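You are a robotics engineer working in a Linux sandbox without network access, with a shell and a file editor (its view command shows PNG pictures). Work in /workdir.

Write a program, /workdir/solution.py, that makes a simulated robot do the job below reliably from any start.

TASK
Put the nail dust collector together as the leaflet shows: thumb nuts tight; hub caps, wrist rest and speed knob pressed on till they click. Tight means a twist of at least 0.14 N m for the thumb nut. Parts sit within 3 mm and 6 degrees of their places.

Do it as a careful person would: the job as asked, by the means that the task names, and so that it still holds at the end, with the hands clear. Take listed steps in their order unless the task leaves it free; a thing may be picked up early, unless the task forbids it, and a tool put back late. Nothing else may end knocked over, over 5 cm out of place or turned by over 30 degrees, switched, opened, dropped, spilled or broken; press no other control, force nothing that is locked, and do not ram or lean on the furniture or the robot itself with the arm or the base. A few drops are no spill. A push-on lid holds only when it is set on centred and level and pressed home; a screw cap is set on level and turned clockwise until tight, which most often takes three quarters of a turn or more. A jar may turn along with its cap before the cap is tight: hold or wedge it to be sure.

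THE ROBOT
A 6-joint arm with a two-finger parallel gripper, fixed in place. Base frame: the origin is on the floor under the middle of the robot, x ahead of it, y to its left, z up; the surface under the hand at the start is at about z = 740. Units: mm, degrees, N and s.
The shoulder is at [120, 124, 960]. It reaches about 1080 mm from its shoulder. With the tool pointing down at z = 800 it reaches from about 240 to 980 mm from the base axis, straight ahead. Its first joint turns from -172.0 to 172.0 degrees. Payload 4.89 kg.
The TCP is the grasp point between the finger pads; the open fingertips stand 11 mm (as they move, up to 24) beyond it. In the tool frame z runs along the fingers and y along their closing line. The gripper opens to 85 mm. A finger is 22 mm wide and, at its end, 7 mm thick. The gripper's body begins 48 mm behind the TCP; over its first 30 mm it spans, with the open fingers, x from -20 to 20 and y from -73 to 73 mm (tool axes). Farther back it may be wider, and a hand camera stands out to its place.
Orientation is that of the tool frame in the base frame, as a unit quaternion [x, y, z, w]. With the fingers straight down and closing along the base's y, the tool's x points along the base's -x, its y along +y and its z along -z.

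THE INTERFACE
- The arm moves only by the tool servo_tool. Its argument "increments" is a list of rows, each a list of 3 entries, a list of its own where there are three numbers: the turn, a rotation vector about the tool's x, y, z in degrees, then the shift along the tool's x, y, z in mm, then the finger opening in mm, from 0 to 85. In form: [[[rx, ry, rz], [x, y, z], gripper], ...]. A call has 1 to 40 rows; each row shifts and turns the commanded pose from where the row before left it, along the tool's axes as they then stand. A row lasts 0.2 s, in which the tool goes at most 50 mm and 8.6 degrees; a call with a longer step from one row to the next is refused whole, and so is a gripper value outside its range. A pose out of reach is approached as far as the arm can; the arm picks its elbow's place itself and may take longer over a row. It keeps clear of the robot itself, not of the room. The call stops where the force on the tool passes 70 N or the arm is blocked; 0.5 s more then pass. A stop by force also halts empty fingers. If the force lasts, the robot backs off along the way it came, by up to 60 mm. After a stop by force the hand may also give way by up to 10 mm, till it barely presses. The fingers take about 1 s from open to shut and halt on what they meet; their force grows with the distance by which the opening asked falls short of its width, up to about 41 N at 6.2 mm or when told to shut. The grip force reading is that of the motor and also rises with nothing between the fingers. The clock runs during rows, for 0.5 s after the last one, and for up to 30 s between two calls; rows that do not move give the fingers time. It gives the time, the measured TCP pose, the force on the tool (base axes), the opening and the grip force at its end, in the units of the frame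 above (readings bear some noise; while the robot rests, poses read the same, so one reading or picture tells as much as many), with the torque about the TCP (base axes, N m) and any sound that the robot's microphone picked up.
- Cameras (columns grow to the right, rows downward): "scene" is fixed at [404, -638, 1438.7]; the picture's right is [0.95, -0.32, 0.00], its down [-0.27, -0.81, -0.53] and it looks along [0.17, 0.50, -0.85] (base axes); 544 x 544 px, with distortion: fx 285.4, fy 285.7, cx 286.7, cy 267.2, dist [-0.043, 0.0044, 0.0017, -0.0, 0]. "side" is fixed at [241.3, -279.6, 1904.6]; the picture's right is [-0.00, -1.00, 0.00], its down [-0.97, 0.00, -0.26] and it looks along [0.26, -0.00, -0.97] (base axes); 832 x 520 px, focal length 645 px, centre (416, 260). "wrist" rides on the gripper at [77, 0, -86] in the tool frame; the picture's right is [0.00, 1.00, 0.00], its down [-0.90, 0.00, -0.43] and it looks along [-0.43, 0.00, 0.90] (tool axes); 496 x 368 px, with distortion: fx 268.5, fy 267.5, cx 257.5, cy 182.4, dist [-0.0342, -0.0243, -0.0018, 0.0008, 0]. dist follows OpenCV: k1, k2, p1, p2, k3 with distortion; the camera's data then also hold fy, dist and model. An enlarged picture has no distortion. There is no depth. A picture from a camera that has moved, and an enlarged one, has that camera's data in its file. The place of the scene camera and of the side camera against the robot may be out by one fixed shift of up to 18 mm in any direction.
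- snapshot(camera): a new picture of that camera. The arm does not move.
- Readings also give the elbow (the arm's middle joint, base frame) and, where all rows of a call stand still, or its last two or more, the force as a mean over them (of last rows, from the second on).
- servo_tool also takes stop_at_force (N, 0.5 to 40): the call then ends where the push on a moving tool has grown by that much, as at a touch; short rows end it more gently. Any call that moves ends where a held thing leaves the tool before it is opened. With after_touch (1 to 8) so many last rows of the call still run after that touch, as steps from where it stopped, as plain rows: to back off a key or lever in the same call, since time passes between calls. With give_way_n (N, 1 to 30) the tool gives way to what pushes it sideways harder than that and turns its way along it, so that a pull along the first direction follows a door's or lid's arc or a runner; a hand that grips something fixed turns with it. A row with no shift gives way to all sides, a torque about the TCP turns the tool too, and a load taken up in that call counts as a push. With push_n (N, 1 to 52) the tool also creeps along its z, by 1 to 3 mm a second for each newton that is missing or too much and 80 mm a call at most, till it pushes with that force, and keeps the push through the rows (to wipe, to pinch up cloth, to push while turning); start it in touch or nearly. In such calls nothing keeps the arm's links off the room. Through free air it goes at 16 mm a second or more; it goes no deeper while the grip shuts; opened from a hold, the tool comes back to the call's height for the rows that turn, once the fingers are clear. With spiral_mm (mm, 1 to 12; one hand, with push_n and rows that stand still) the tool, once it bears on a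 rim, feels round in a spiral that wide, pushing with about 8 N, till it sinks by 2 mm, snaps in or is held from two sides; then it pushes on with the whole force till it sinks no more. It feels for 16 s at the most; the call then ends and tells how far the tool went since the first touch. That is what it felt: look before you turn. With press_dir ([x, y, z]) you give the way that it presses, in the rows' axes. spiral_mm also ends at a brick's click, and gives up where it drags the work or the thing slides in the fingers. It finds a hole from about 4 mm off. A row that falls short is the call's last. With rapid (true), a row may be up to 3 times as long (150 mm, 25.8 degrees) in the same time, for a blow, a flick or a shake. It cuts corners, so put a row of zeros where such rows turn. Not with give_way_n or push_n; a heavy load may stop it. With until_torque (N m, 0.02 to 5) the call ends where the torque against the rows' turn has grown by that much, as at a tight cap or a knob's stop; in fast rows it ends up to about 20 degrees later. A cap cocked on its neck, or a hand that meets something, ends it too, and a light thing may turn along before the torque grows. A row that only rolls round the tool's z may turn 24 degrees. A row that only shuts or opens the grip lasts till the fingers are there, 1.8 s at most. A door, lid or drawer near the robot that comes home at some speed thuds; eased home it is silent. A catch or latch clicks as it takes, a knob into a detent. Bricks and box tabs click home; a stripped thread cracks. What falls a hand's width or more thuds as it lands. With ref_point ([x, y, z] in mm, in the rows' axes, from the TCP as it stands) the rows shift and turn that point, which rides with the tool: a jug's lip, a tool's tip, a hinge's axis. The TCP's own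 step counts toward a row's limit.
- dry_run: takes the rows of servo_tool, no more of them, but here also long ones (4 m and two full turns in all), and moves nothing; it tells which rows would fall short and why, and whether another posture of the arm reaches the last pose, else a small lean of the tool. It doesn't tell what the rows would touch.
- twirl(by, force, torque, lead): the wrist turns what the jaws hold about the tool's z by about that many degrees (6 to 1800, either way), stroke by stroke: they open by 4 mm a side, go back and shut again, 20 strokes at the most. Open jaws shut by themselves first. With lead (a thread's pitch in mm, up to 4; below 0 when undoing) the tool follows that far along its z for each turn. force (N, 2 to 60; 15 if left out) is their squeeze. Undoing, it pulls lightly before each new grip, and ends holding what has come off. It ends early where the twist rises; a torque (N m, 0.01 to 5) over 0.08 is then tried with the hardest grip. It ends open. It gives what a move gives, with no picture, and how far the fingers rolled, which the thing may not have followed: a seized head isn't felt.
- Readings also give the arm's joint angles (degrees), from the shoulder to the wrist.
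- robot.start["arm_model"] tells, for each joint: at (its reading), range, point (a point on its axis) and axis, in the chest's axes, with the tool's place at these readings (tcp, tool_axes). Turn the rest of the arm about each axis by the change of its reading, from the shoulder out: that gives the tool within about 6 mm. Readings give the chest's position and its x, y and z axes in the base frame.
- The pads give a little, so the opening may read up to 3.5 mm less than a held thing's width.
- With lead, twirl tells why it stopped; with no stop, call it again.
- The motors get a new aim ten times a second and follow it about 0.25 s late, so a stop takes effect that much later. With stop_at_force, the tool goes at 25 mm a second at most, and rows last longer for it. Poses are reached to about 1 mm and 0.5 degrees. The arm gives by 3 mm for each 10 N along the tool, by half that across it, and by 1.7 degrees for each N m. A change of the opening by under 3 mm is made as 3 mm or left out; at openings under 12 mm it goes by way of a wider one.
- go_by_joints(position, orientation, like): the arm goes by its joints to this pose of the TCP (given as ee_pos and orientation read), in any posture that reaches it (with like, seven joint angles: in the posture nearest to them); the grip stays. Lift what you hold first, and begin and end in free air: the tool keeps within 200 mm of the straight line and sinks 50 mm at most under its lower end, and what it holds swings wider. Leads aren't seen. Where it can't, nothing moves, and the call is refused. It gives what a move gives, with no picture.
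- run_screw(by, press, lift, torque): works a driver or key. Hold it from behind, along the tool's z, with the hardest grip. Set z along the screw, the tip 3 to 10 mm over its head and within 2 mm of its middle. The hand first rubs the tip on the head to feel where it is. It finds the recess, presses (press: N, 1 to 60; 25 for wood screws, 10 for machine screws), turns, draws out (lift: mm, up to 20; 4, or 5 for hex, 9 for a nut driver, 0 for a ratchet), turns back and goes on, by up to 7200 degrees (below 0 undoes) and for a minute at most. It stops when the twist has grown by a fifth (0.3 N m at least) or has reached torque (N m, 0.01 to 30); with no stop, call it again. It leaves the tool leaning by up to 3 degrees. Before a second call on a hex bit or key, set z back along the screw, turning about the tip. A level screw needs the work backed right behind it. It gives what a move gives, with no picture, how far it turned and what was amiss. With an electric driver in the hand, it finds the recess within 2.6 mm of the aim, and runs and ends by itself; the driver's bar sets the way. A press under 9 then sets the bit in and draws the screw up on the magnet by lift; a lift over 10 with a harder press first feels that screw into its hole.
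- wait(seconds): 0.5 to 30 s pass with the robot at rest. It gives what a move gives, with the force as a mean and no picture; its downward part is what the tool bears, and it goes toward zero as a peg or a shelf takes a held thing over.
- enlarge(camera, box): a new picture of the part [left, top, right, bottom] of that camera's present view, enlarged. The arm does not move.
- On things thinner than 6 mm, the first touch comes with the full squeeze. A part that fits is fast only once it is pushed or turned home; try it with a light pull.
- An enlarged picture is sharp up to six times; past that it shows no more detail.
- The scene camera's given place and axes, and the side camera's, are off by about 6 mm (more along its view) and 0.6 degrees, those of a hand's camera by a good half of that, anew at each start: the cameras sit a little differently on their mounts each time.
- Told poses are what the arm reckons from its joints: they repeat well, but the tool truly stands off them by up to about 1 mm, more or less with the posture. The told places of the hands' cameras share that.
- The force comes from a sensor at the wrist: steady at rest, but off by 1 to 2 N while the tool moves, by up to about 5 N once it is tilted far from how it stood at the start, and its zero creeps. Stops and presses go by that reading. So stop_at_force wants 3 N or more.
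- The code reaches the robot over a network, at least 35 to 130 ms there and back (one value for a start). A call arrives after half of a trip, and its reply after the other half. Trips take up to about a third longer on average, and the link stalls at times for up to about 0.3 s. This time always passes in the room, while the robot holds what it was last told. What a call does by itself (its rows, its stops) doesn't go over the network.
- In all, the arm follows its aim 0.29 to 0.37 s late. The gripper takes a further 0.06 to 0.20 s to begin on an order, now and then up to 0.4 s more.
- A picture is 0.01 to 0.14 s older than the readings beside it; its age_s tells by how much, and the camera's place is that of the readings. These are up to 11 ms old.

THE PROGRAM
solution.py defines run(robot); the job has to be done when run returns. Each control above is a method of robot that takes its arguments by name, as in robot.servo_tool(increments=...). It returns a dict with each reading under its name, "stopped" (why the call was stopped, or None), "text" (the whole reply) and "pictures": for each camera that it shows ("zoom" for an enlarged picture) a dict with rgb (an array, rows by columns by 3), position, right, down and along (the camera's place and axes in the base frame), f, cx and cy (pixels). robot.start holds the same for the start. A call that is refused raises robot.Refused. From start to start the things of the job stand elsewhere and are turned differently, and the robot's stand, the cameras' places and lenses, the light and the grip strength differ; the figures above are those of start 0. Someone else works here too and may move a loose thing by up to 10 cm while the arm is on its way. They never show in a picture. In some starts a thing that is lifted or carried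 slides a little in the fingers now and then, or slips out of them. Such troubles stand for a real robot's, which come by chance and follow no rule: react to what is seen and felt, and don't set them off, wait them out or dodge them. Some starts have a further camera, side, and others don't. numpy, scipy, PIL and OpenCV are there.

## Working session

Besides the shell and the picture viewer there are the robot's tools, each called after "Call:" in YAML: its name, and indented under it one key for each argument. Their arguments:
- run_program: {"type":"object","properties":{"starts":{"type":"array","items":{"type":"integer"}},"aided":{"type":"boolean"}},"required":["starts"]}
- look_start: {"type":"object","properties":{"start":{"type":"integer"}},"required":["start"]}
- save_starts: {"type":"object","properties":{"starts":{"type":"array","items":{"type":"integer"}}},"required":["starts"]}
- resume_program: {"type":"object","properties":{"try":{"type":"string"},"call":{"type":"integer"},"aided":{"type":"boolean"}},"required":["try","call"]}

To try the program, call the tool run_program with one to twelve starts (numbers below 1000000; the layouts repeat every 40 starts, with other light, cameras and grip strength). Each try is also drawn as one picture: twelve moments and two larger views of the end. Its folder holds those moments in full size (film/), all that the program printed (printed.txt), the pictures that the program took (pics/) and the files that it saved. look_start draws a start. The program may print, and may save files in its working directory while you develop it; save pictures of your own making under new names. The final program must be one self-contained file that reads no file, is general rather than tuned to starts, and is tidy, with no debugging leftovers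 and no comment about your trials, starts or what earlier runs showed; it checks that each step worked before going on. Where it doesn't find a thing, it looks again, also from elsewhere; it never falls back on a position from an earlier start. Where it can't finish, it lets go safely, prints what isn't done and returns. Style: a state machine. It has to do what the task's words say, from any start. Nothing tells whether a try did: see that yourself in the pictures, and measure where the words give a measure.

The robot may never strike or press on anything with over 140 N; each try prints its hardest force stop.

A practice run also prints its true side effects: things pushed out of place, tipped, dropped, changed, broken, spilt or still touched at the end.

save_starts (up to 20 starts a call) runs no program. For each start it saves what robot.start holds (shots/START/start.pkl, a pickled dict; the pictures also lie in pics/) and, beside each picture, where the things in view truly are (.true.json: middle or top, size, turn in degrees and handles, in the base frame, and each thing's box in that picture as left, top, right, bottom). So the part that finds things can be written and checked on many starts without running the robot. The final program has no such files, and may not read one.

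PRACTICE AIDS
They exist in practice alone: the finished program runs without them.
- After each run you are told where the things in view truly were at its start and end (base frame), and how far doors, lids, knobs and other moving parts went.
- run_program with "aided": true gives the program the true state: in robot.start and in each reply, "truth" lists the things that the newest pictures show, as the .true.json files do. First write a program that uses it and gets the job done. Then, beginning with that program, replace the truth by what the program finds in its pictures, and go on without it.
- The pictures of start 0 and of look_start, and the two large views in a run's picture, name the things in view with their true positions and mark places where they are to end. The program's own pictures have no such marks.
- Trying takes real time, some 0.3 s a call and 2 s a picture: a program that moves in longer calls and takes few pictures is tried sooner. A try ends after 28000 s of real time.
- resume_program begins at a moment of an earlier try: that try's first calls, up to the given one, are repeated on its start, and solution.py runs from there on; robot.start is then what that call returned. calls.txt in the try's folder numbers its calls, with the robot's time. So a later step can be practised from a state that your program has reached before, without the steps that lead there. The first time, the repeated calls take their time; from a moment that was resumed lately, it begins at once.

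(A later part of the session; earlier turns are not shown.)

```bash
cd /workdir; cat src/c_vision.py src/d_search.py
```

```text
# ---------------------------------------------------------------- seeing: outlines

# Colours against the table's, on a log scale: (lightness, red over green, blue over green), and how much each varies.
COLOURS = {"table": ((-0.1, 0.01, -0.01), (0.3, 0.04, 0.035)),
           "white": ((0.12, 0.15, -0.125), (0.3, 0.035, 0.035)),
           "steel": ((-0.35, 0.13, -0.11), (0.25, 0.04, 0.04)),
           "black": ((-1.1, 0.08, -0.05), (0.28, 0.07, 0.07)),
           "hole": ((-1.7, 0.1, -0.06), (0.2, 0.07, 0.07)),
           "hand": ((-1.3, 0.12, -0.1), (0.3, 0.05, 0.05)),
           "teal": ((-0.5, -0.65, -0.06), (0.35, 0.22, 0.06)),
           "red": ((-0.48, 0.87, -0.16), (0.3, 0.2, 0.08)),
           "gold": ((-0.35, 0.27, -0.57), (0.4, 0.08, 0.12)),
           "plum": ((-0.54, 0.53, 0.11), (0.25, 0.1, 0.06)),
           "copper": ((-0.35, 0.32, -0.17), (0.25, 0.1, 0.07)),
           "paper": ((-0.48, 0.19, -0.27), (0.25, 0.035, 0.04))}
HUES = np.array([[1 / 3, 1 / 3, 1 / 3], [1, -1, 0], [0, -1, 1]], np.float32)
EDGE_INSET = 0.34
CAMERA = shift(76.5, 0, -86.4) @ turn(y=-25.5) @ turn(z=90)


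def tones(logs):
    """Log colours on a scale on which a change of hue counts for more than shade does."""
    return logs - 0.55 * logs.mean(-1, keepdims=True)


TONES = {name: tones(inv(HUES) @ middle) for name, (middle, _) in COLOURS.items()}


def blurred(rgb, width):
    return cv2.GaussianBlur(rgb.astype(np.float32), (0, 0), width) + 12


FLOOR, GAIN = 0.3, 0.7


def sample(image, pixels):
    """The image's values at a grid of pixels."""
    return cv2.remap(image, pixels.astype(np.float32), None, cv2.INTER_LINEAR, borderMode=cv2.BORDER_REPLICATE)


def hues_of(rgb):
    return np.log(blurred(rgb, 0.8)) @ HUES.T


def table_colour(hues, guess=None):
    """The colour of the table, which serves as the white balance. It is the bluest of the large surfaces."""
    hues = hues.reshape(-1, 3)
    lit = hues[hues[:, 0] > 4.3]
    if guess is None:
        order = np.argsort(lit[:, 1] - lit[:, 2])
        guess = np.median(lit[order[:len(order) // 4]], axis=0)
    table = lit[norm(lit[:, 1:] - guess[1:], axis=1) < 0.06]
    return np.median(table, axis=0) if len(table) > 0.03 * len(hues) else guess


class View:
    """A picture of the hand camera.

    mount corrects the told place of the camera, table is the table's colour, and hiding lists what is in the way.
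    """

    def __init__(self, picture, mount, table, hiding=()):
        self.rgb, self.mount, self.table, self.hiding = picture["rgb"], mount, table, list(hiding)
        self.size = np.array(self.rgb.shape[1::-1])
        self.focus = np.array([picture["f"], picture.get("fy", picture["f"])])
        self.centre = np.array([picture["cx"], picture["cy"]]) - 0.5
        self.warp = picture.get("dist")
        self.told = shift(*picture["position"])
        self.told[:3, :3] = Rotation.from_matrix(
            np.column_stack([picture["right"], picture["down"], picture["along"]])).as_matrix()

    @property
    def pose(self):
        return self.told @ self.mount

    @cached_property
    def tones(self):
        """The log scale is taken as straight about each pixel's surroundings, so that it doesn't shift edges."""
        around = blurred(self.rgb, 3.5)
        return tones(np.log(around) + blurred(self.rgb, 0.7) / around - 1)

    @cached_property
    def shares(self):
        """For each colour, a map of how surely each pixel has it."""
        hues = hues_of(self.rgb)
        hues -= table_colour(hues, self.table)
        odds = {name: (1 + (((hues - middle) / spread) ** 2).sum(2) / 6) ** -4.5
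                for name, (middle, spread) in COLOURS.items() if name not in ("hole", "hand")}
        total = sum(odds.values()) + 0.003
        shares = {name: (odd / total).astype(np.float32) for name, odd in odds.items()}
        white, steel, black = shares["white"], shares["steel"], shares["black"]
        return dict(shares, white=white + 0.8 * steel, steel=steel + white + 0.5 * black,
                    black=black + 0.3 * steel, hole=black + 0.3 * steel)

    def project(self, points):
        local = apply(inv(self.pose), points)
        x, y = (local[:, :2] / np.maximum(local[:, 2:], 1.0)).T
        if self.warp is not None:
            k1, k2, p1, p2, k3 = self.warp
            r2 = np.minimum(x * x + y * y, 1.6)
            radial = 1 + r2 * (k1 + r2 * (k2 + r2 * k3))
            x, y = (x * radial + 2 * p1 * x * y + p2 * (r2 + 2 * x * x),
                    y * radial + 2 * p2 * x * y + p1 * (r2 + 2 * y * y))
        return np.column_stack([x, y]) * self.focus + self.centre

    def shows(self, pixels):
        return ((pixels > 3) & (pixels < self.size - 4)).all(1)


def cast(things, eye, points):
    """What the rays from the eye through the points meet first: how far beyond the point (mm), and its colour."""
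    rays, depth = unit(points - eye), norm(points - eye, axis=1)
    first = (TABLE_Z - 1 - eye[2]) / np.minimum(rays[:, 2], -1e-6)
    colour = np.full(len(points), "table", object)
    for thing in things:
        origin, local = apply(inv(thing.pose), eye), rays @ thing.pose[:3, :3]
        for solid in thing.kind.solids:
            middle = (solid.low + solid.high) / 2 - origin
            near = np.flatnonzero(middle @ middle - (local @ middle) ** 2 < norm(solid.high - solid.low) ** 2 / 4)
            if len(near):
                slope = local[near] @ solid.planes[:, :3].T
                at = -(solid.planes[:, :3] @ origin + solid.planes[:, 3]) / np.where(slope == 0, 1e-9, slope)
                enter, leave = np.where(slope < 0, at, -1e9).max(1), np.where(slope >= 0, at, 1e9).min(1)
                hit = (0 < enter) & (enter < leave) & (enter < first[near])
                first[near[hit]], colour[near[hit]] = enter[hit], solid.colour
    return first - depth, colour


class Outline:
    """The edges of a thing that should show in a view, and how strongly the picture has an edge near each.

    reach (mm) is how far to either side is searched.
    """

    def __init__(self, view, thing, others, reach):
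        self.view = view
        eye = view.pose[:3, 3]
        points, along, outward, own = self._silhouettes(thing)
        pixel = norm(points - eye, axis=1, keepdims=True) / view.focus[0]
        scene = [thing, *view.hiding, *others]
        beyond, inner = cast(scene, eye, points - 1.2 * pixel * outward)
        outer = cast(scene, eye, points + 1.5 * pixel * outward)[1]
        keep = (view.shows(view.project(points)) & (inner == own) & (outer != own) & (outer != "hand")
                & (cast(scene, eye, points)[0] > -0.8))
        self.points, self.pixel = points[keep], pixel[keep, 0]
        self.count = len(self.points)
        if self.count:
            self.own, self.outer = own[keep], outer[keep]
            self._probe(along[keep], outward[keep], max(2.5, reach / np.median(self.pixel)))

    def _silhouettes(self, thing):
        eye, found = self.view.pose[:3, 3], [(np.zeros((0, 3)),) * 3 + (np.zeros(0, object),)]
        for solid in thing.kind.solids:
            corners = apply(thing.pose, solid.points)
            local = apply(inv(self.view.pose), corners)
            if not solid.sharp or local[:, 2].min() < 5:
                continue
            pixels = (local[:, :2] / local[:, 2:] * self.view.focus).astype(np.float32)
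            start = cv2.convexHull(pixels, returnPoints=False)[:, 0]
            end = np.roll(start, -1)
            lengths = norm(pixels[end] - pixels[start], axis=1)
            run = np.r_[0, np.cumsum(lengths)]
            at = np.linspace(0, run[-1], int(np.clip(run[-1] / 5, 10, 500)), endpoint=False) + 0.01
            side = np.searchsorted(run, at) - 1
            chord = corners[end[side]] - corners[start[side]]
            points = corners[start[side]] + chord * ((at - run[side]) / lengths[side])[:, None]
            outward = unit(np.cross(chord, points - eye))
            outward *= np.sign(((points - corners.mean(0)) * outward).sum(1))[:, None]
            found.append((points, unit(chord), outward, np.full(len(points), solid.colour, object)))
        return [np.concatenate(column) for column in zip(*found)]

    def _probe(self, along, outward, reach):
        view = self.view
        pixels = view.project(self.points)
        tangent = unit(view.project(self.points + 0.1 * along) - pixels)
        normal = tangent[:, ::-1] * (1, -1)
        normal *= np.sign(((view.project(self.points + 0.1 * outward) - pixels) * normal).sum(1))[:, None]
        self.gradient = np.column_stack([((view.project(self.points + 0.1 * axis) - pixels) * normal).sum(1) / 0.1
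                                         for axis in np.eye(3)])
        offsets = np.arange(-2 * math.ceil(reach) - 2, 2 * math.ceil(reach) + 3) / 2
        grid = (pixels - EDGE_INSET * normal)[:, None] + offsets[:, None] * normal[:, None]
        profile = sum(sample(view.tones, grid + aside * tangent[:, None]) for aside in (-1.2, 0, 1.2)) / 3
        contrast = unit(np.array([TONES[a] - TONES[b] for a, b in zip(self.outer, self.own)]))
        self.offsets, self.grid = offsets[1:-1], grid[:, 1:-1]
        self.strength = ((profile[:, 2:] - profile[:, :-2]) * contrast[:, None]).sum(2)

    @cached_property
    def evidence(self):
        """Like strength, from 0 to 1; an edge counts for less unless the right colours lie on its two sides."""
        sides = np.zeros(self.strength.shape, np.float32)
        for colours, sign in ((self.outer, 1), (self.own, -1)):
            for colour in set(colours):
                sides[colours == colour] += sign * sample(self.view.shares[colour], self.grid[colours == colour])
        step = cv2.filter2D(sides, -1, np.array([[-0.2] * 5 + [0] * 3 + [0.2] * 5]), borderType=cv2.BORDER_REPLICATE)
        return (np.tanh(np.maximum(self.strength, 0) / 0.1) * np.clip(FLOOR + GAIN * step, FLOOR, 1)).astype(np.float32)

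    def jacobian(self, frame):
        """Pixels of edge travel for each mm and degree that the thing moves in this frame."""
        lever = np.cross(self.points - frame[:3, 3], self.gradient)
        return np.hstack([self.gradient @ frame[:3, :3], np.radians(lever @ frame[:3, :3])])

    def edges(self):
        """For each point: how far off the picture's edge is (pixels), and whether there is one."""
        left, middle, right = self.strength[:, :-2], self.strength[:, 1:-1], self.strength[:, 2:]
        peaks = np.where((middle >= left) & (middle >= right), middle, 0)
        best = np.argmax(peaks * np.exp(-0.8 * (self.offsets[1:-1] / self.offsets[-1]) ** 2), axis=1)
        a, b, c, peak = (values[np.arange(self.count), best] for values in (left, middle, right, peaks))
        between = np.clip(0.5 * (a - c) / np.minimum(a - 2 * b + c, -1e-6), -0.5, 0.5)
        return self.offsets[best + 1] + 0.5 * between, peak > 0.025

    def support(self, travel, slack):
        """The edge strength met by each column of edge travels, allowing for some pixels of slack."""
        width = 2 * int(2 * slack) + 1
        strength = np.pad(cv2.blur(cv2.dilate(self.evidence, np.ones((1, width))), (width, 1)), ((0, 0), (1, 1)))
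        column = np.clip(((travel - self.offsets[0]) * 2 + 1.5).astype(int), 0, strength.shape[1] - 1)
        return np.take_along_axis(strength, column, axis=1).sum(0)

    def matched(self):
        offset, found = self.edges()
        return (found & (abs(offset) < 0.9 + 0.2 / self.pixel)).sum()

    def equations(self, jacobian, step, slack):
        """Robust normal equations for a step; points along one edge share their errors, so they weigh little."""
        offset, found = self.edges()
        noise = np.hypot(0.4, 0.12 / self.pixel)
        miss = (offset - jacobian @ step) / np.maximum(1.5 * noise, slack / self.pixel)
        weighted = jacobian.T * (found / (1 + miss ** 2) ** 2 / noise ** 2 * min(1, 40 / self.count))
        return weighted @ jacobian, weighted @ offset


def search_step(outlines, frame, spread):
    """The step within the spread that lays the outlines on the most edges, by narrowing random search."""
    random = np.random.default_rng(0)
    jacobians = [outline.jacobian(frame) for outline in outlines]
    travel = np.median(np.concatenate([norm(jacobian * spread, axis=1) for jacobian in jacobians]))
    steps = random.uniform(-1, 1, (3000, 6)) * spread
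    for share in (0.14, 0.06, 0.025):
        score = sum(o.support(j @ steps.T, share * travel) for o, j in zip(outlines, jacobians))
        score *= 1 - 0.04 * ((steps / np.maximum(spread, 1e-6)) ** 2).sum(1)
        best = steps[np.argsort(-score)[:20]]
        steps = np.repeat(best, 60, axis=0) + random.normal(0, 0.6 * share, (1200, 6)) * spread
    return best[0]


def fit(views, thing, others, spread, frame=None):
    """Lays the thing's outline on the pictures.

    spread: how far it may be off, along and about the axes of the frame (its own, if none is given).
    Returns the fitted thing, and the share of its outline that was found.
    """
    spread = np.asarray(spread, float)
    frame = thing.pose if frame is None else frame
    offset = inv(frame) @ thing.pose
    prior = np.diag(1 / np.maximum(spread, 1e-3) ** 2)
    wide = spread[:3].max() + np.radians(spread[3:].max()) * thing.kind.radius
    total = np.zeros(6)
    for reach in (wide, 1.5, 0.8, 0.6) if wide > 1.5 else (wide, 0.8, 0.6):
        thing = Thing(thing.kind, frame @ nudge(total) @ offset)
        outlines = [o for o in (Outline(view, thing, others, reach) for view in views) if o.count]
        count = sum(outline.count for outline in outlines)
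        if count < 12:
            return thing, 0.0
        moved = frame @ shift(*total[:3])
        if reach > 1.5:
            total = search_step(outlines, moved, spread)
            continue
        step, jacobians = np.zeros(6), [outline.jacobian(moved) for outline in outlines]
        for slack in (reach / 2, reach / 4, 0):
            sums = [o.equations(j, step, slack) for o, j in zip(outlines, jacobians)]
            step = np.linalg.solve(prior + sum(s[0] for s in sums), sum(s[1] for s in sums) - prior @ total)
        total = total + step
    return Thing(thing.kind, frame @ nudge(total) @ offset), sum(outline.matched() for outline in outlines) / count


def calibrate(views, thing, others):
    """Fits the camera's mount and the thing's pose to views of the thing from all sides."""
    prior = np.diag(1 / np.array([4, 4, 8, 0.6, 0.6, 0.6, 20, 20, 0.5, 1e-3, 1e-3, 20]) ** 2)
    pose, total = thing.pose, np.zeros(12)
    for reach in (8, 6, 4, 2.5, 1.5, 0.8, 0.6):
        outlines = [o for o in (Outline(view, thing, others, reach) for view in views) if o.count]
        jacobians = [np.hstack([-o.jacobian(o.view.pose), o.jacobian(thing.pose)]) for o in outlines]
        step = np.zeros(12)
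        for slack in (reach, reach / 2, reach / 4):
            sums = [o.equations(j, step, slack) for o, j in zip(outlines, jacobians)]
            step = np.linalg.solve(prior + sum(s[0] for s in sums), sum(s[1] for s in sums) - prior @ total)
        total += step
        thing = Thing(thing.kind, pose @ nudge(total[6:]))
        for view in views:
            view.mount = nudge(total[:6])
    return nudge(total[:6]), thing, sum(o.matched() for o in outlines) / max(1, sum(o.count for o in outlines))


# ---------------------------------------------------------------- seeing: finding things

def cover(view, things, grow):
    """A map of the pixels that these things take up, grown by some pixels."""
    mask = np.zeros(view.size[::-1], np.uint8)
    for thing in things:
        for solid in thing.kind.solids:
            points = apply(thing.pose, solid.rim)
            local = apply(inv(view.pose), points)
            points = points[(local[:, 2] > 10) & (norm(local[:, :2], axis=1) < 3 * local[:, 2])]
            if len(points) > 2:
                cv2.fillConvexPoly(mask, cv2.convexHull(view.project(points).round().astype(np.int32)), 1)
    return cv2.dilate(mask, np.ones((2 * grow + 1, 2 * grow + 1), np.uint8))


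def likeness(views, thing, others):
    """How well the pictures' colours agree with the thing where it should show (0 to 1), and how much of it shows."""
    points = apply(thing.pose, thing.kind.filling[0])
    agreed, shown = [], np.zeros(len(points), bool)
    for view in views:
        pixels, eye = view.project(points), view.pose[:3, 3]
        beyond, colours = cast([thing], eye, points)
        seen = view.shows(pixels) & (beyond < cast([*view.hiding, *others], eye, points)[0]) & (colours != "table")
        agreed += [view.shares[colour][y, x] for colour, (x, y) in zip(colours[seen], pixels[seen].round().astype(int))]
        shown |= seen
    return np.mean(agreed) if agreed else 0.0, shown.mean()


def pattern(thing):
    """Points in the thing whose colour shows from above, their colours, and a ring of points just outside it."""
    inside, colours = apply(thing.pose, thing.kind.filling[0]), thing.kind.filling[1]
    beyond, on_top = cast([thing], thing.place + 1e4 * UP, inside)
    inside[:, 2] += np.minimum(-beyond, 15)
    skin, top = thing.skin, thing.bottom + 130
    shown = np.flatnonzero(((on_top == colours) | (on_top == "hole")) & (inside[:, 2] < top))[:70]
    sides = ConvexHull(skin[:, :2]).equations
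    depths = skin[:, :2] @ sides[:, :2].T + sides[:, 2]
    outer = np.random.default_rng(0).permutation(np.flatnonzero((depths.max(1) > -1.5) & (skin[:, 2] < top)))[:50]
    ring = skin[outer]
    ring[:, :2] += (5 + 0.07 * thing.kind.radius) * sides[depths[outer].argmax(1), :2]
    return inside[shown], colours[shown], ring


class Chart:
    """The colours that the views show over a patch of the table, level by level, where no known thing hides them."""

    def __init__(self, views, known, middle, half, cell):
        self.views, self.known, self.cell = views, known, cell
        self.low = np.asarray(middle[:2]) - half
        self.grid = np.stack(np.meshgrid(*(np.arange(low, low + 2 * size, cell)
                                           for low, size in zip(self.low, np.broadcast_to(half, 2)))), axis=-1)
        self.clear = [1 - np.maximum(cover(view, known, 1), cover(view, view.hiding, 7)).astype(np.float32)
                      for view in views]
        self.pixels, self.levels = {}, {}

    def level(self, colour, z):
        """The share of this colour at this height; a guess where nothing shows."""
        if z not in self.pixels:
            points = np.column_stack([self.grid.reshape(-1, 2), np.full(self.grid[..., 0].size, z)])
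            self.pixels[z] = [view.project(points).reshape(self.grid.shape).astype(np.float32) for view in self.views]
        if (colour, z) not in self.levels:
            share, weight = 0.02, 0.05
            for view, clear, pixels in zip(self.views, self.clear, self.pixels[z]):
                share = share + cv2.remap(view.shares[colour] * clear, pixels, None, cv2.INTER_LINEAR)
                weight = weight + cv2.remap(clear, pixels, None, cv2.INTER_LINEAR)
            self.levels[colour, z] = share / weight
        return self.levels[colour, z]

    def mean(self, points, colours, yaw, step):
        """For each place on the chart: the mean share of the points' colours, with the points turned and set there."""
        cells = (apply(turn(z=yaw), points)[:, :2] / self.cell).round().astype(int)
        rows, columns = self.grid.shape[:2]
        total = np.zeros((rows, columns), np.float32)
        for (x, y), z, colour in zip(cells, points[:, 2], colours):
            level = self.level(colour, step * round(z / step))
            if abs(x) < columns and abs(y) < rows:
                total[max(0, -y):rows - max(0, y), max(0, -x):columns - max(0, x)] += \
                    level[max(0, y):rows + min(0, y), max(0, x):columns + min(0, x)]
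        return total / len(points)

    def guesses(self, lying, count):
        """The likeliest poses of a thing that lies like this one, but elsewhere and turned."""
        kind = lying.kind
        inside, colours, ring = pattern(lying)
        period = (kind.period if kind.period >= 90 else 1) if tilt_of(lying.pose) < 20 else 360
        first, last = (-60, 60) if kind is LEAFLET else (0, period)
        step = max(6, round(kind.height / 10))
        best, yaws = np.zeros(self.grid.shape[:2], np.float32), np.zeros(self.grid.shape[:2])
        for yaw in np.arange(first, last, np.clip(500 / kind.radius, 3, 22.5)):
            if lying.bottom < TABLE_Z + 1:
                around = self.mean(ring, ["table"] * len(ring), yaw, step)
            else:
                around = 1 - self.mean(ring, [max(colours, key=list(colours).count)] * len(ring), yaw, step)
            score = self.mean(inside, colours, yaw, step) * (0.25 + 0.75 * around)
            yaws[score > best] = yaw
            best = np.maximum(best, score)
        found = []
        while len(found) < count and best.max() > 0.2:
            row, column = np.unravel_index(best.argmax(), best.shape)
            found.append((best[row, column], flat(*self.grid[row, column], 0, yaws[row, column]) @ lying.pose))
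            best[norm(self.grid - self.grid[row, column], axis=2) < np.clip(0.8 * kind.radius, 16, 60)] = 0
        return found
```

```bash
cd /workdir; cat src/e_arm.py src/f_pilot.py
```

```text
# ---------------------------------------------------------------- the arm

def tip_length(gap):
    """How far the fingertips stand beyond the TCP; they swing on links as they close."""
    return math.sqrt(57.5 ** 2 - (gap / 2 - 5.5) ** 2) - 33


_hands = {}


def hand_kind(gap):
    """The gripper at this opening, in the tool frame."""
    gap = round(gap)
    if gap not in _hands:
        tip, inner = tip_length(gap), gap / 2
        solids = [box((-20, 20), (-38, 38), (-90, -48), "hand")]
        for s in (1, -1):
            linkage = [(inner + 1, tip - 38), (inner + 14, tip - 35), (inner + 31, tip - 50),
                       (57 + gap / 5, -62), (57 + gap / 5, -80), (5, -80), (5, -65)]
            solids += [box((-11, 11), (s * inner, s * (inner + 7.5)), (tip - 38, tip), "hand"),
                       box((-7.5, 7.5), (s * (inner + 7), s * (inner + 14)), (tip - 38, tip - 8), "hand"),
                       Solid([(x, s * y, z) for x in (-19, 19) for y, z in linkage], "hand")]
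        _hands[gap] = Kind("hand", solids, 360)
    return _hands[gap]


HAND_BALLS = np.array([(0, 0, -90, 42), (0, 0, -125, 42), (0, 0, -160, 42), (0, 0, -200, 44),
                       (82, 0, -98, 27), (55, 0, -112, 16), (-42, 0, -108, 28)], float)


class Kinematics:
    """The arm's posture for a tool pose, with the elbow up."""

    def __init__(self, model, chest):
        points, axes = np.array(model["point"]), np.array(model["axis"])
        across = axes[1]
        self.root = points[0] + chest
        self.upper, self.fore = (norm(np.cross(points[i + 1] - points[i], across)) for i in (2, 3))
        self.side = (points[6] - points[0]) @ across
        self.link = abs((points[6] - points[5]) @ axes[5])
        self.hand = (model["tcp"] - points[5]) @ axes[6]
        self.limits = np.array(model["range"])[[0, 1, 3, 4, 5, 6]] + [(3, -3), (3, -3), (8, -8), (3, -3), (3, -3), (4, -4)]

    def polar(self, position):
        x, y = position[:2] - self.root[:2]
        return math.hypot(x, y), math.degrees(math.atan2(y, x))

    def solve(self, pose):
        """The joint angles, and balls (x, y, z, radius) that cover forearm and wrist; None if out of reach."""
        fingers = pose[:3, 2]
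        wrist = pose[:3, 3] - self.hand * fingers
        radius, bearing = self.polar(wrist)
        if radius < 1.6 * self.side:
            return None
        swing = bearing - math.degrees(math.asin(self.side / radius))
        ahead, across = heading(swing), heading(swing + 90)
        link = unit(np.cross(fingers, across))
        bend = wrist - self.link * link - self.side * across
        out, up = (bend - self.root) @ ahead, (bend - self.root)[2]
        cosine = (out * out + up * up - self.upper ** 2 - self.fore ** 2) / (2 * self.upper * self.fore)
        if abs(cosine) > 1:
            return None
        elbow = math.acos(cosine)
        lift = math.atan2(out, up) - math.atan2(self.fore * math.sin(elbow), self.upper + self.fore * cosine)
        roll = math.atan2(fingers @ np.cross(link, -pose[:3, 0]), link @ -pose[:3, 0])
        joints = np.r_[swing, np.degrees([lift, elbow, lift + elbow + math.atan2(link[2], link @ ahead),
                                          math.acos(fingers @ across), roll])]
        if (joints < self.limits[:, 0]).any() or (joints > self.limits[:, 1]).any():
            return None
        knee = self.root + self.upper * (math.sin(lift) * ahead + math.cos(lift) * UP)
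        balls = [(*(bend + share * (knee - bend)), 46) for share in np.linspace(0, 0.8, 9)]
        balls += [(*(bend + aside * across), 50) for aside in (-30, 45, 90, 134, 165)]
        balls += [(*(wrist - back * link), 50) for back in (0, 50)]
        return joints, np.array(balls)


def clearance(pose, gap, balls, things, load=None):
    """The least distance of hand, arm and load (a thing in the tool frame) from the things."""
    points = [apply(pose, hand_kind(gap).skin)]
    if load:
        points.append(apply(pose @ load.pose, load.kind.skin))
    points = np.vstack(points)
    centres = np.vstack([apply(pose, HAND_BALLS[:, :3]), balls[:, :3]])
    radii = np.r_[HAND_BALLS[:, 3], balls[:, 3]]
    least = min(30.0, (centres[:, 2] - radii).min() - TABLE_Z)
    lowest = points[:, 2].min()
    for thing in things:
        least = min(least, (thing.distance(centres) - radii).min())
        if lowest < thing.place[2] + thing.kind.height + 30 and norm(thing.place[:2] - pose[:2, 3]) < thing.kind.radius + 200:
            least = min(least, thing.distance(points).min())
    return least


class Trouble(Exception):
    """A step didn't work."""


class Slip(Trouble):
    """The fingers have lost their part."""


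class Arm:
    """Moves the tool and keeps the newest readings.

    aim is the commanded pose, from which the rows count; load is the part in the hand, in the tool frame.
    """

    def __init__(self, robot):
        self.robot = robot
        self.kinematics = Kinematics(robot.start["arm_model"], np.array(robot.start["chest position"]))
        self.opening, self.aim, self.load, self.heard = 85.0, np.eye(4), None, ""
        self.note(robot.start)

    @property
    def held(self):
        return Thing(self.load.kind, self.pose @ self.load.pose)

    @property
    def is_gripping(self):
        return self.gap > self.opening + (3.5 if self.opening else 2)

    @property
    def has_clicked(self):
        """Whether a part was heard to snap on, and not to pop off again."""
        return self.heard.rfind("snap") > self.heard.rfind("pop")

    def note(self, reply, trust=1.0):
        """Takes the readings; trust is how far the aim is moved to the pose that was reached."""
        self.reply = reply
        self.pose = shift(*reply["ee_pos"])
        self.pose[:3, :3] = Rotation.from_quat(reply["orientation"]).as_matrix()
        self.aim = self.aim @ nudge(trust * steps_of(inv(self.aim) @ self.pose))
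        self.gap = reply["finger_gap"]
        self.heard += str(reply.get("heard", ""))
        return reply

    def still(self, count):
        return [[[0, 0, 0], [0, 0, 0], self.opening]] * count

    def send(self, rows, **options):
        """Runs the rows; returns why they stopped, or None."""
        for first in range(0, len(rows), 40):
            some = rows[first:first + 40]
            reply = self.robot.servo_tool(increments=some, **options)
            for rotation, translation, _ in some:
                self.aim = self.aim @ nudge([*translation, *rotation])
            length = sum(norm(row[1]) for row in some)
            self.note(reply, 1.0 if reply["stopped"] or "push_n" in options else min(0.7, 0.25 + length / 800))
            if self.load and ("left the tool" in str(reply["stopped"]) or not self.is_gripping):
                raise Slip(f"the {self.load.kind.name} slipped out of the fingers")
            if reply["stopped"]:
                return reply["stopped"]
        return None

    def rows(self, poses):
        steps = [steps_of(inv(a) @ b) for a, b in zip([self.aim, *poses], poses)]
        return [[step[3:].tolist(), step[:3].tolist(), self.opening] for step in steps]

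    def between(self, start, goal, stride):
        """Poses from start to goal. The tool turns the way round that the last joint allows."""
        ends = []
        for pose in (start, goal):
            axis = np.cross(-UP, pose[:3, 2])
            lean = unit(axis) * math.degrees(math.atan2(norm(axis), -pose[2, 2]))
            yaw = yaw_of(turn(*-lean) @ pose @ turn(y=180))
            radius, bearing = self.kinematics.polar(pose[:3, 3] - self.kinematics.hand * pose[:3, 2])
            swing = bearing - math.degrees(math.asin(min(1, self.kinematics.side / radius)))
            ends.append(np.r_[pose[:3, 3], lean[:2], swing + wrap(yaw - swing)])
        change = ends[1] - ends[0]
        count = max(1, math.ceil(norm(change[:3]) / stride), math.ceil(norm(change[3:]) / 8))
        return [shift(*v[:3]) @ turn(v[3], v[4]) @ turn(z=v[5]) @ turn(y=180)
                for v in np.linspace(*ends, count + 1)[1:]]

    def slide(self, goal, stride=10.0, rest=1, **options):
        """Goes straight to the goal; returns why it stopped short, or None."""
        return self.send(self.rows(self.between(self.aim, goal, stride)) + self.still(rest), **options)

    def set_fingers(self, opening):
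        self.opening = float(opening)
        self.send(self.still(1))

    def push(self, force, **options):
        """Pushes along the fingers, then eases off, so that the arm isn't left under strain."""
        self.send(self.still(10), push_n=force, **options)
        self.send(self.still(6), push_n=4)

    def twirl(self, angle):
        """Screws a nut down by this angle at most; returns how far it went and whether it is tight."""
        reply = self.note(self.robot.twirl(by=angle, force=20, torque=NUT_TORQUE, lead=NUT_PITCH))
        self.opening = self.gap
        return abs(reply["fingers rolled"]), "torque asked" in str(reply["stopped"])


class Eye:
    """Takes pictures with the hand camera."""

    def __init__(self, robot, arm):
        self.robot, self.arm, self.mount = robot, arm, np.eye(4)
        picture = robot.start["pictures"]["wrist"]
        self.lens = View(picture, self.mount, table_colour(hues_of(picture["rgb"])))

    def look(self, things=(), margin=0.0):
        """The whole picture, or the part of it that shows the things with a margin (mm) all round."""
        if things:
            lens = self.lens
            lens.told, lens.mount = self.arm.pose @ CAMERA, self.mount
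            points = np.vstack([thing.skin + margin * heading(a) for thing in things for a in (0, 90, 180, 270)])
            pixels = np.clip(lens.project(points), 0, lens.size)
            low, high = pixels.min(0), pixels.max(0)
            size = lens.size * np.clip(((high - low + 8) / lens.size).max(), 1 / 6, 1)
            corner = np.clip((low + high - size) / 2, 0, lens.size - size)
            reply = self.robot.enlarge(camera="wrist", box=[int(v) for v in (*corner, *(corner + size))])
        else:
            reply = self.robot.snapshot(camera="wrist")
        self.arm.heard += str(reply.get("heard", ""))
        hand = Thing(hand_kind(self.arm.gap), self.arm.pose)
        return View(reply["pictures"]["zoom" if things else "wrist"], self.mount, self.lens.table, [hand])


@dataclass(eq=False)
class Grasp:
    """A pose of the hand at a part; a mere touch has no width."""
    pose: np.ndarray
    width: float
    opening: float
    lean: float
    approach: float

    @property
    def above(self):
        return self.pose @ shift(z=-self.approach)


def ranked(options, rate):
    """The options that have a rating, best first."""
    rated = [(rate(option), option) for option in options]
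    return [option for _, option in sorted((pair for pair in rated if pair[0] is not None), key=lambda pair: -pair[0])]


class Pilot:
    """Finds clear ways for the arm, and poses for the hand."""

    def __init__(self, arm, scene):
        self.arm, self.scene = arm, scene

    def room(self, pose, things, gap=None, load=None):
        solution = self.arm.kinematics.solve(pose)
        if solution is None:
            return -math.inf
        return clearance(pose, self.arm.gap if gap is None else gap, solution[1], things, load)

    def roll(self, pose):
        """How far the wrist has to roll to get to this pose."""
        solution = self.arm.kinematics.solve(pose)
        return abs(solution[0][5] - self.arm.reply["joint angles"][6]) if solution else 360

    def corners(self, goal):
        """Ways to the goal as lists of corners: straight, else over the top, else drawn in toward the robot too."""
        yield [goal]
        ends = (self.arm.aim, goal)
        top = max(pose[2, 3] for pose in ends)
        for inward in (0, 40, 120, 250):
            for height in np.arange(top, max(top + 1, TABLE_Z + 440), 35):
                way = []
                for pose in ends:
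                    radius, bearing = self.arm.kinematics.polar(pose[:3, 3])
                    back = min(inward, max(0, radius - 450)) * heading(bearing)
                    way.append(shift(*(UP * (height - pose[2, 3]) - back)) @ pose)
                yield way + [goal]

    def travel(self, goal):
        arm, things = self.arm, self.scene.things()
        ends = (arm.aim, goal)
        least = [self.room(pose, things, load=arm.load) for pose in ends]

        def is_clear(pose):
            needed = min(15, *(room - 1 + 0.2 * norm(pose[:2, 3] - end[:2, 3]) for room, end in zip(least, ends)))
            room = self.room(pose, things, load=arm.load)
            return room > -math.inf and room >= needed

        for way in self.corners(goal) if least[1] > -math.inf else ():
            legs = [arm.between(a, b, 22 if arm.load else 32) for a, b in zip([ends[0], *way], way)]
            if all(is_clear(pose) for leg in legs for pose in leg[::-1]):
                poses = [pose for leg in legs for pose in (*leg, leg[-1])]
                stopped = arm.send(arm.rows(poses) + arm.still(1))
                if stopped:
                    raise Trouble(f"the arm was stopped on its way ({stopped})")
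                return
        raise Trouble("there is no clear way for the arm")

    def rise(self, height):
        """Goes up by this much; where the arm is at full stretch, toward the robot too."""
        pose, kinematics = self.arm.pose, self.arm.kinematics
        inward = -heading(kinematics.polar(pose[:3, 3])[1])
        goals = [shift(*(height * UP + back * inward)) @ pose for back in (0, 3, 6, 12, 25, 50, 100)]
        self.arm.slide(next((goal for goal in goals if kinematics.solve(goal)), goals[0]), stride=max(5, height / 6))

    def grasps(self, part, lean, spare):
        """All grasps of the part with the fingers leaning this much from its axis, either way."""
        for width, closing, height in part.kind.grips:
            yaws = np.arange(0, 360, 15 if lean < 30 else 5) if closing is None else (closing + 90, closing + 270)
            for yaw, sign in itertools.product(yaws, (1, -1) if lean else (1,)):
                toward_corner = min(6, 0.4 * lean)
                touch = UP * (height + (11 - toward_corner) * math.sin(math.radians(lean)))
                pose = hand_down(touch, yaw, sign * lean) @ shift(x=-sign * toward_corner, z=-tip_length(width))
                yield Grasp(part.pose @ pose, width, max(14, width + spare), lean, part.kind.height + 12)

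    def rate(self, grasp, things):
        """Higher for more room and less rolling of the wrist; None if the hand can't get there."""
        kinematics = self.arm.kinematics
        if kinematics.solve(shift(*3 * heading(kinematics.polar(grasp.pose[:3, 3])[1])) @ grasp.pose):
            poses = (grasp.pose, grasp.above, shift(z=20) @ grasp.pose)
            room = min(self.room(pose, things, grasp.opening) for pose in poses)
            if room > 2.5:
                return min(room, 12) - self.roll(grasp.pose) / 60
        return None

    def is_handy(self, part):
        """Whether upright fingers will get at the part however far the collector has grown."""
        things = self.scene.finished()
        return any(self.rate(grasp, things) is not None for grasp in self.grasps(part, 0, 10))

    def best_grasp(self, part, suits=lambda load, width: True):
        """The most upright clear grasp, or None; suits(load, width) tells whether the part can be fitted that way."""
        things = self.scene.things(but=part)
        for lean, spare in itertools.product((0, 8, 15, 22, 30, 35, 38, 41, 45), (18, 10)):
            for grasp in ranked(self.grasps(part, lean, spare), lambda grasp: self.rate(grasp, things)):
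                if (self.room(grasp.pose, [part], grasp.opening) > 0.5 if lean
                        else suits(Thing(part.kind, inv(grasp.pose) @ part.pose), grasp.width)):
                    return grasp
        return None

    def best_press(self, part):
        """Where the shut fingers can press on top of the part; or None."""
        things, top = self.scene.things(but=part), part.place + (part.kind.height + tip_length(0)) * UP
        touches = [Grasp(hand_down(top, yaw), 0, 0, 0, 20) for yaw in range(0, 360, 15)]
        return next(iter(ranked(touches, lambda touch: self.rate(touch, things))), None)

    def best_touch(self, part):
        """Where the shut fingers can press on the near slats of the grille, to draw it nearer; or None."""
        things, polar = self.scene.things(but=part), self.arm.kinematics.polar
        spot = min(apply(part.pose, GRILLE_SLATS), key=lambda spot: polar(spot)[0])
        for lean in (15, 25, 35, 45):
            touches = [Grasp(hand_down(spot, polar(spot)[1] + yaw + 90 - 90 * sign, sign * lean)
                             @ shift(x=-11 * sign, z=-tip_length(0)), 0, 0, lean, 30)
                       for yaw in range(-30, 31, 15) for sign in (1, -1)]
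            for touch in ranked(touches, lambda touch: self.rate(touch, things)):
                if self.best_pull(part, touch.pose) is not None:
                    return touch
        return None

    def best_pull(self, part, tool):
        """The shift by which the hand draws the part nearer and keeps it clear of other things; or None."""
        things, bearing = self.scene.things(but=part), self.arm.kinematics.polar(part.place)[1]

        def rate(pull):
            room = min(min(self.room(pose @ tool, things, 0),
                           *(thing.distance(apply(pose, part.skin)).min() for thing in things))
                       for pose in (shift(*pull / 2), shift(*pull)))
            return min(room, 12) - pull @ heading(bearing) / 5 if room > 2.5 else None

        pulls = [-length * heading(bearing + angle) for length in (70, 45, 25) for angle in range(-45, 46, 15)]
        return next(iter(ranked(pulls, rate)), None)

    def best_setting(self, target, load, width, hover):
        """The load's pose at the target, turned so that the hand has most room; None if it has none."""
        things = self.scene.things()

        def rate(pose):
            tool = pose @ inv(load.pose)
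            room = min(self.room(shift(z=z) @ tool, things, width + 6) for z in (0, hover))
            return min(room, 12) - self.roll(tool) / 60 if room > -5 else None

        poses = [target @ turn(z=yaw) for yaw in np.arange(0, 359, load.kind.period if load.kind.period >= 90 else 15)]
        return next(iter(ranked(poses, rate)), None)

    def free_spot(self, part, tool, width):
        """Where on the table the hand, holding the part so, can set it down well within reach; or None."""
        things = self.scene.finished() + [other for other in self.scene.loose if other is not part]
        table = ConvexHull(np.vstack(self.scene.surface)[:, :2]).equations
        spots = np.array([(x, y, TABLE_Z) for x in range(300, 900, 20) for y in range(-800, 400, 20)])
        spots = spots[[480 < self.arm.kinematics.polar(spot)[0] < 860 for spot in spots]]
        spots = spots[np.argsort(norm(spots - part.place, axis=1))]
        space = np.min([thing.distance(spots + 2 * UP) for thing in things], axis=0) - part.kind.high[:2].min()
        space[(spots[:, :2] @ table[:, :2].T + table[:, 2]).max(1) > -part.kind.high[:2].min()] = 0
        for margin in (30, 12):
            for spot, yaw in itertools.product(spots[space > margin][:150], (0, 30, -30, 60, -60, 90, -90)):
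                placed = Thing(part.kind, flat(*spot, yaw_of(part.pose) + yaw))
                outline, hand = placed.skin, placed.pose @ inv(part.pose) @ tool
                if ((outline[:, :2] @ table[:, :2].T + table[:, 2]).max() < 0
                        and all(thing.distance(outline).min() > margin for thing in things)
                        and all(self.room(shift(z=z) @ hand, things, width + 12) > 8 for z in (0, 40))
                        and self.is_handy(placed)):
                    return hand
        return None


class Scout:
    """Looks round, and finds things in what it saw."""

    ROUNDS = (((430, 0, 0), (770, 0, 0), (770, -23, 0), (770, -46, 0), (560, -55, 0), (430, -28, 0)),
              ((600, -70, 60), (800, -50, 100), (800, -20, 165), (800, 10, -110), (600, 20, -60), (560, -20, -165)))
    HEIGHT = TABLE_Z + 370
    TABLE = ((720, -230), (520, 720))

    def __init__(self, eye, pilot):
        self.eye, self.pilot, self.arm, self.scene = eye, pilot, pilot.arm, pilot.scene

    def scan(self, poses, things=()):
        views = []
        for pose in poses:
            if self.pilot.room(pose, self.scene.things(), load=self.arm.load) > 15:
                self.pilot.travel(pose)
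                views.append(self.eye.look(things, 15))
                views[-1].hiding += [self.arm.held] if self.arm.load else []
        return views

    def overview(self, number):
        """Views of the whole table; the second round is from other sides."""
        root = self.arm.kinematics.root * (1, 1, 0)
        return self.scan(hand_down(root + radius * heading(bearing) + self.HEIGHT * UP, bearing + yaw)
                         for radius, bearing, yaw in self.ROUNDS[number])

    def circle(self, place, things=(), distances=(290,)):
        """Views of one place from all the sides that the arm can get to, from these distances in turn."""
        radius, bearing = self.arm.kinematics.polar(place)
        sides = (((0, 15), (75, 0), (150, -10), (0, -25), (-85, 0), (-170, -10)) if radius < 800 else
                 ((0, 15), (45, 15), (90, 0), (0, -10), (-45, 15), (-90, 0)))
        poses = []
        for (yaw, lean), distance in zip(sides, itertools.cycle(distances)):
            pose = hand_down((0, 0, 0), bearing + yaw, lean)
            camera = pose @ CAMERA
            pose[:3, 3] = place - max(0, radius - 850) * heading(bearing) - distance * camera[:3, 2] - camera[:3, 3]
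            poses.append(pose)
        return self.scan(poses, things)

    def spot(self, kind, views, patch, least=0.15):
        """The likeliest unknown thing of this kind that stands on this patch (middle, half size) of the table."""
        known, cell = self.scene.things(), np.clip(kind.radius / 35 + 2.7, 3, 8)
        chart = Chart(views, known, *patch, cell)
        spread = (2 * cell + 3, 2 * cell + 3, 0, 0, 0, min(kind.period / 2, np.clip(600 / kind.radius, 4, 30)))
        best = None
        for score, pose in chart.guesses(Thing(kind, shift(z=TABLE_Z)), 5):
            for yaw in (0, 180) if kind.name == BASE.name else (0,):
                thing, quality = fit(views, Thing(kind, pose @ turn(z=yaw)), known, spread)
                merit = score * quality * likeness(views, thing, known)[0]
                if merit > least:
                    least, best = merit, thing
        return best

    def take_stock(self, views, patch):
        """Adds the loose parts that the empty seats still lack; tells whether all are known now."""
        complete, seats = True, self.scene.empty
        for kind in PARTS:
            for _ in range(sum(seat.kind is kind for seat in seats) - sum(p.kind is kind for p in self.scene.loose)):
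                part = self.spot(kind, views, patch)
                if not part:
                    complete = False
                    break
                self.scene.loose.append(part)
                self.scene.surface.append(part.skin)
        return complete
```

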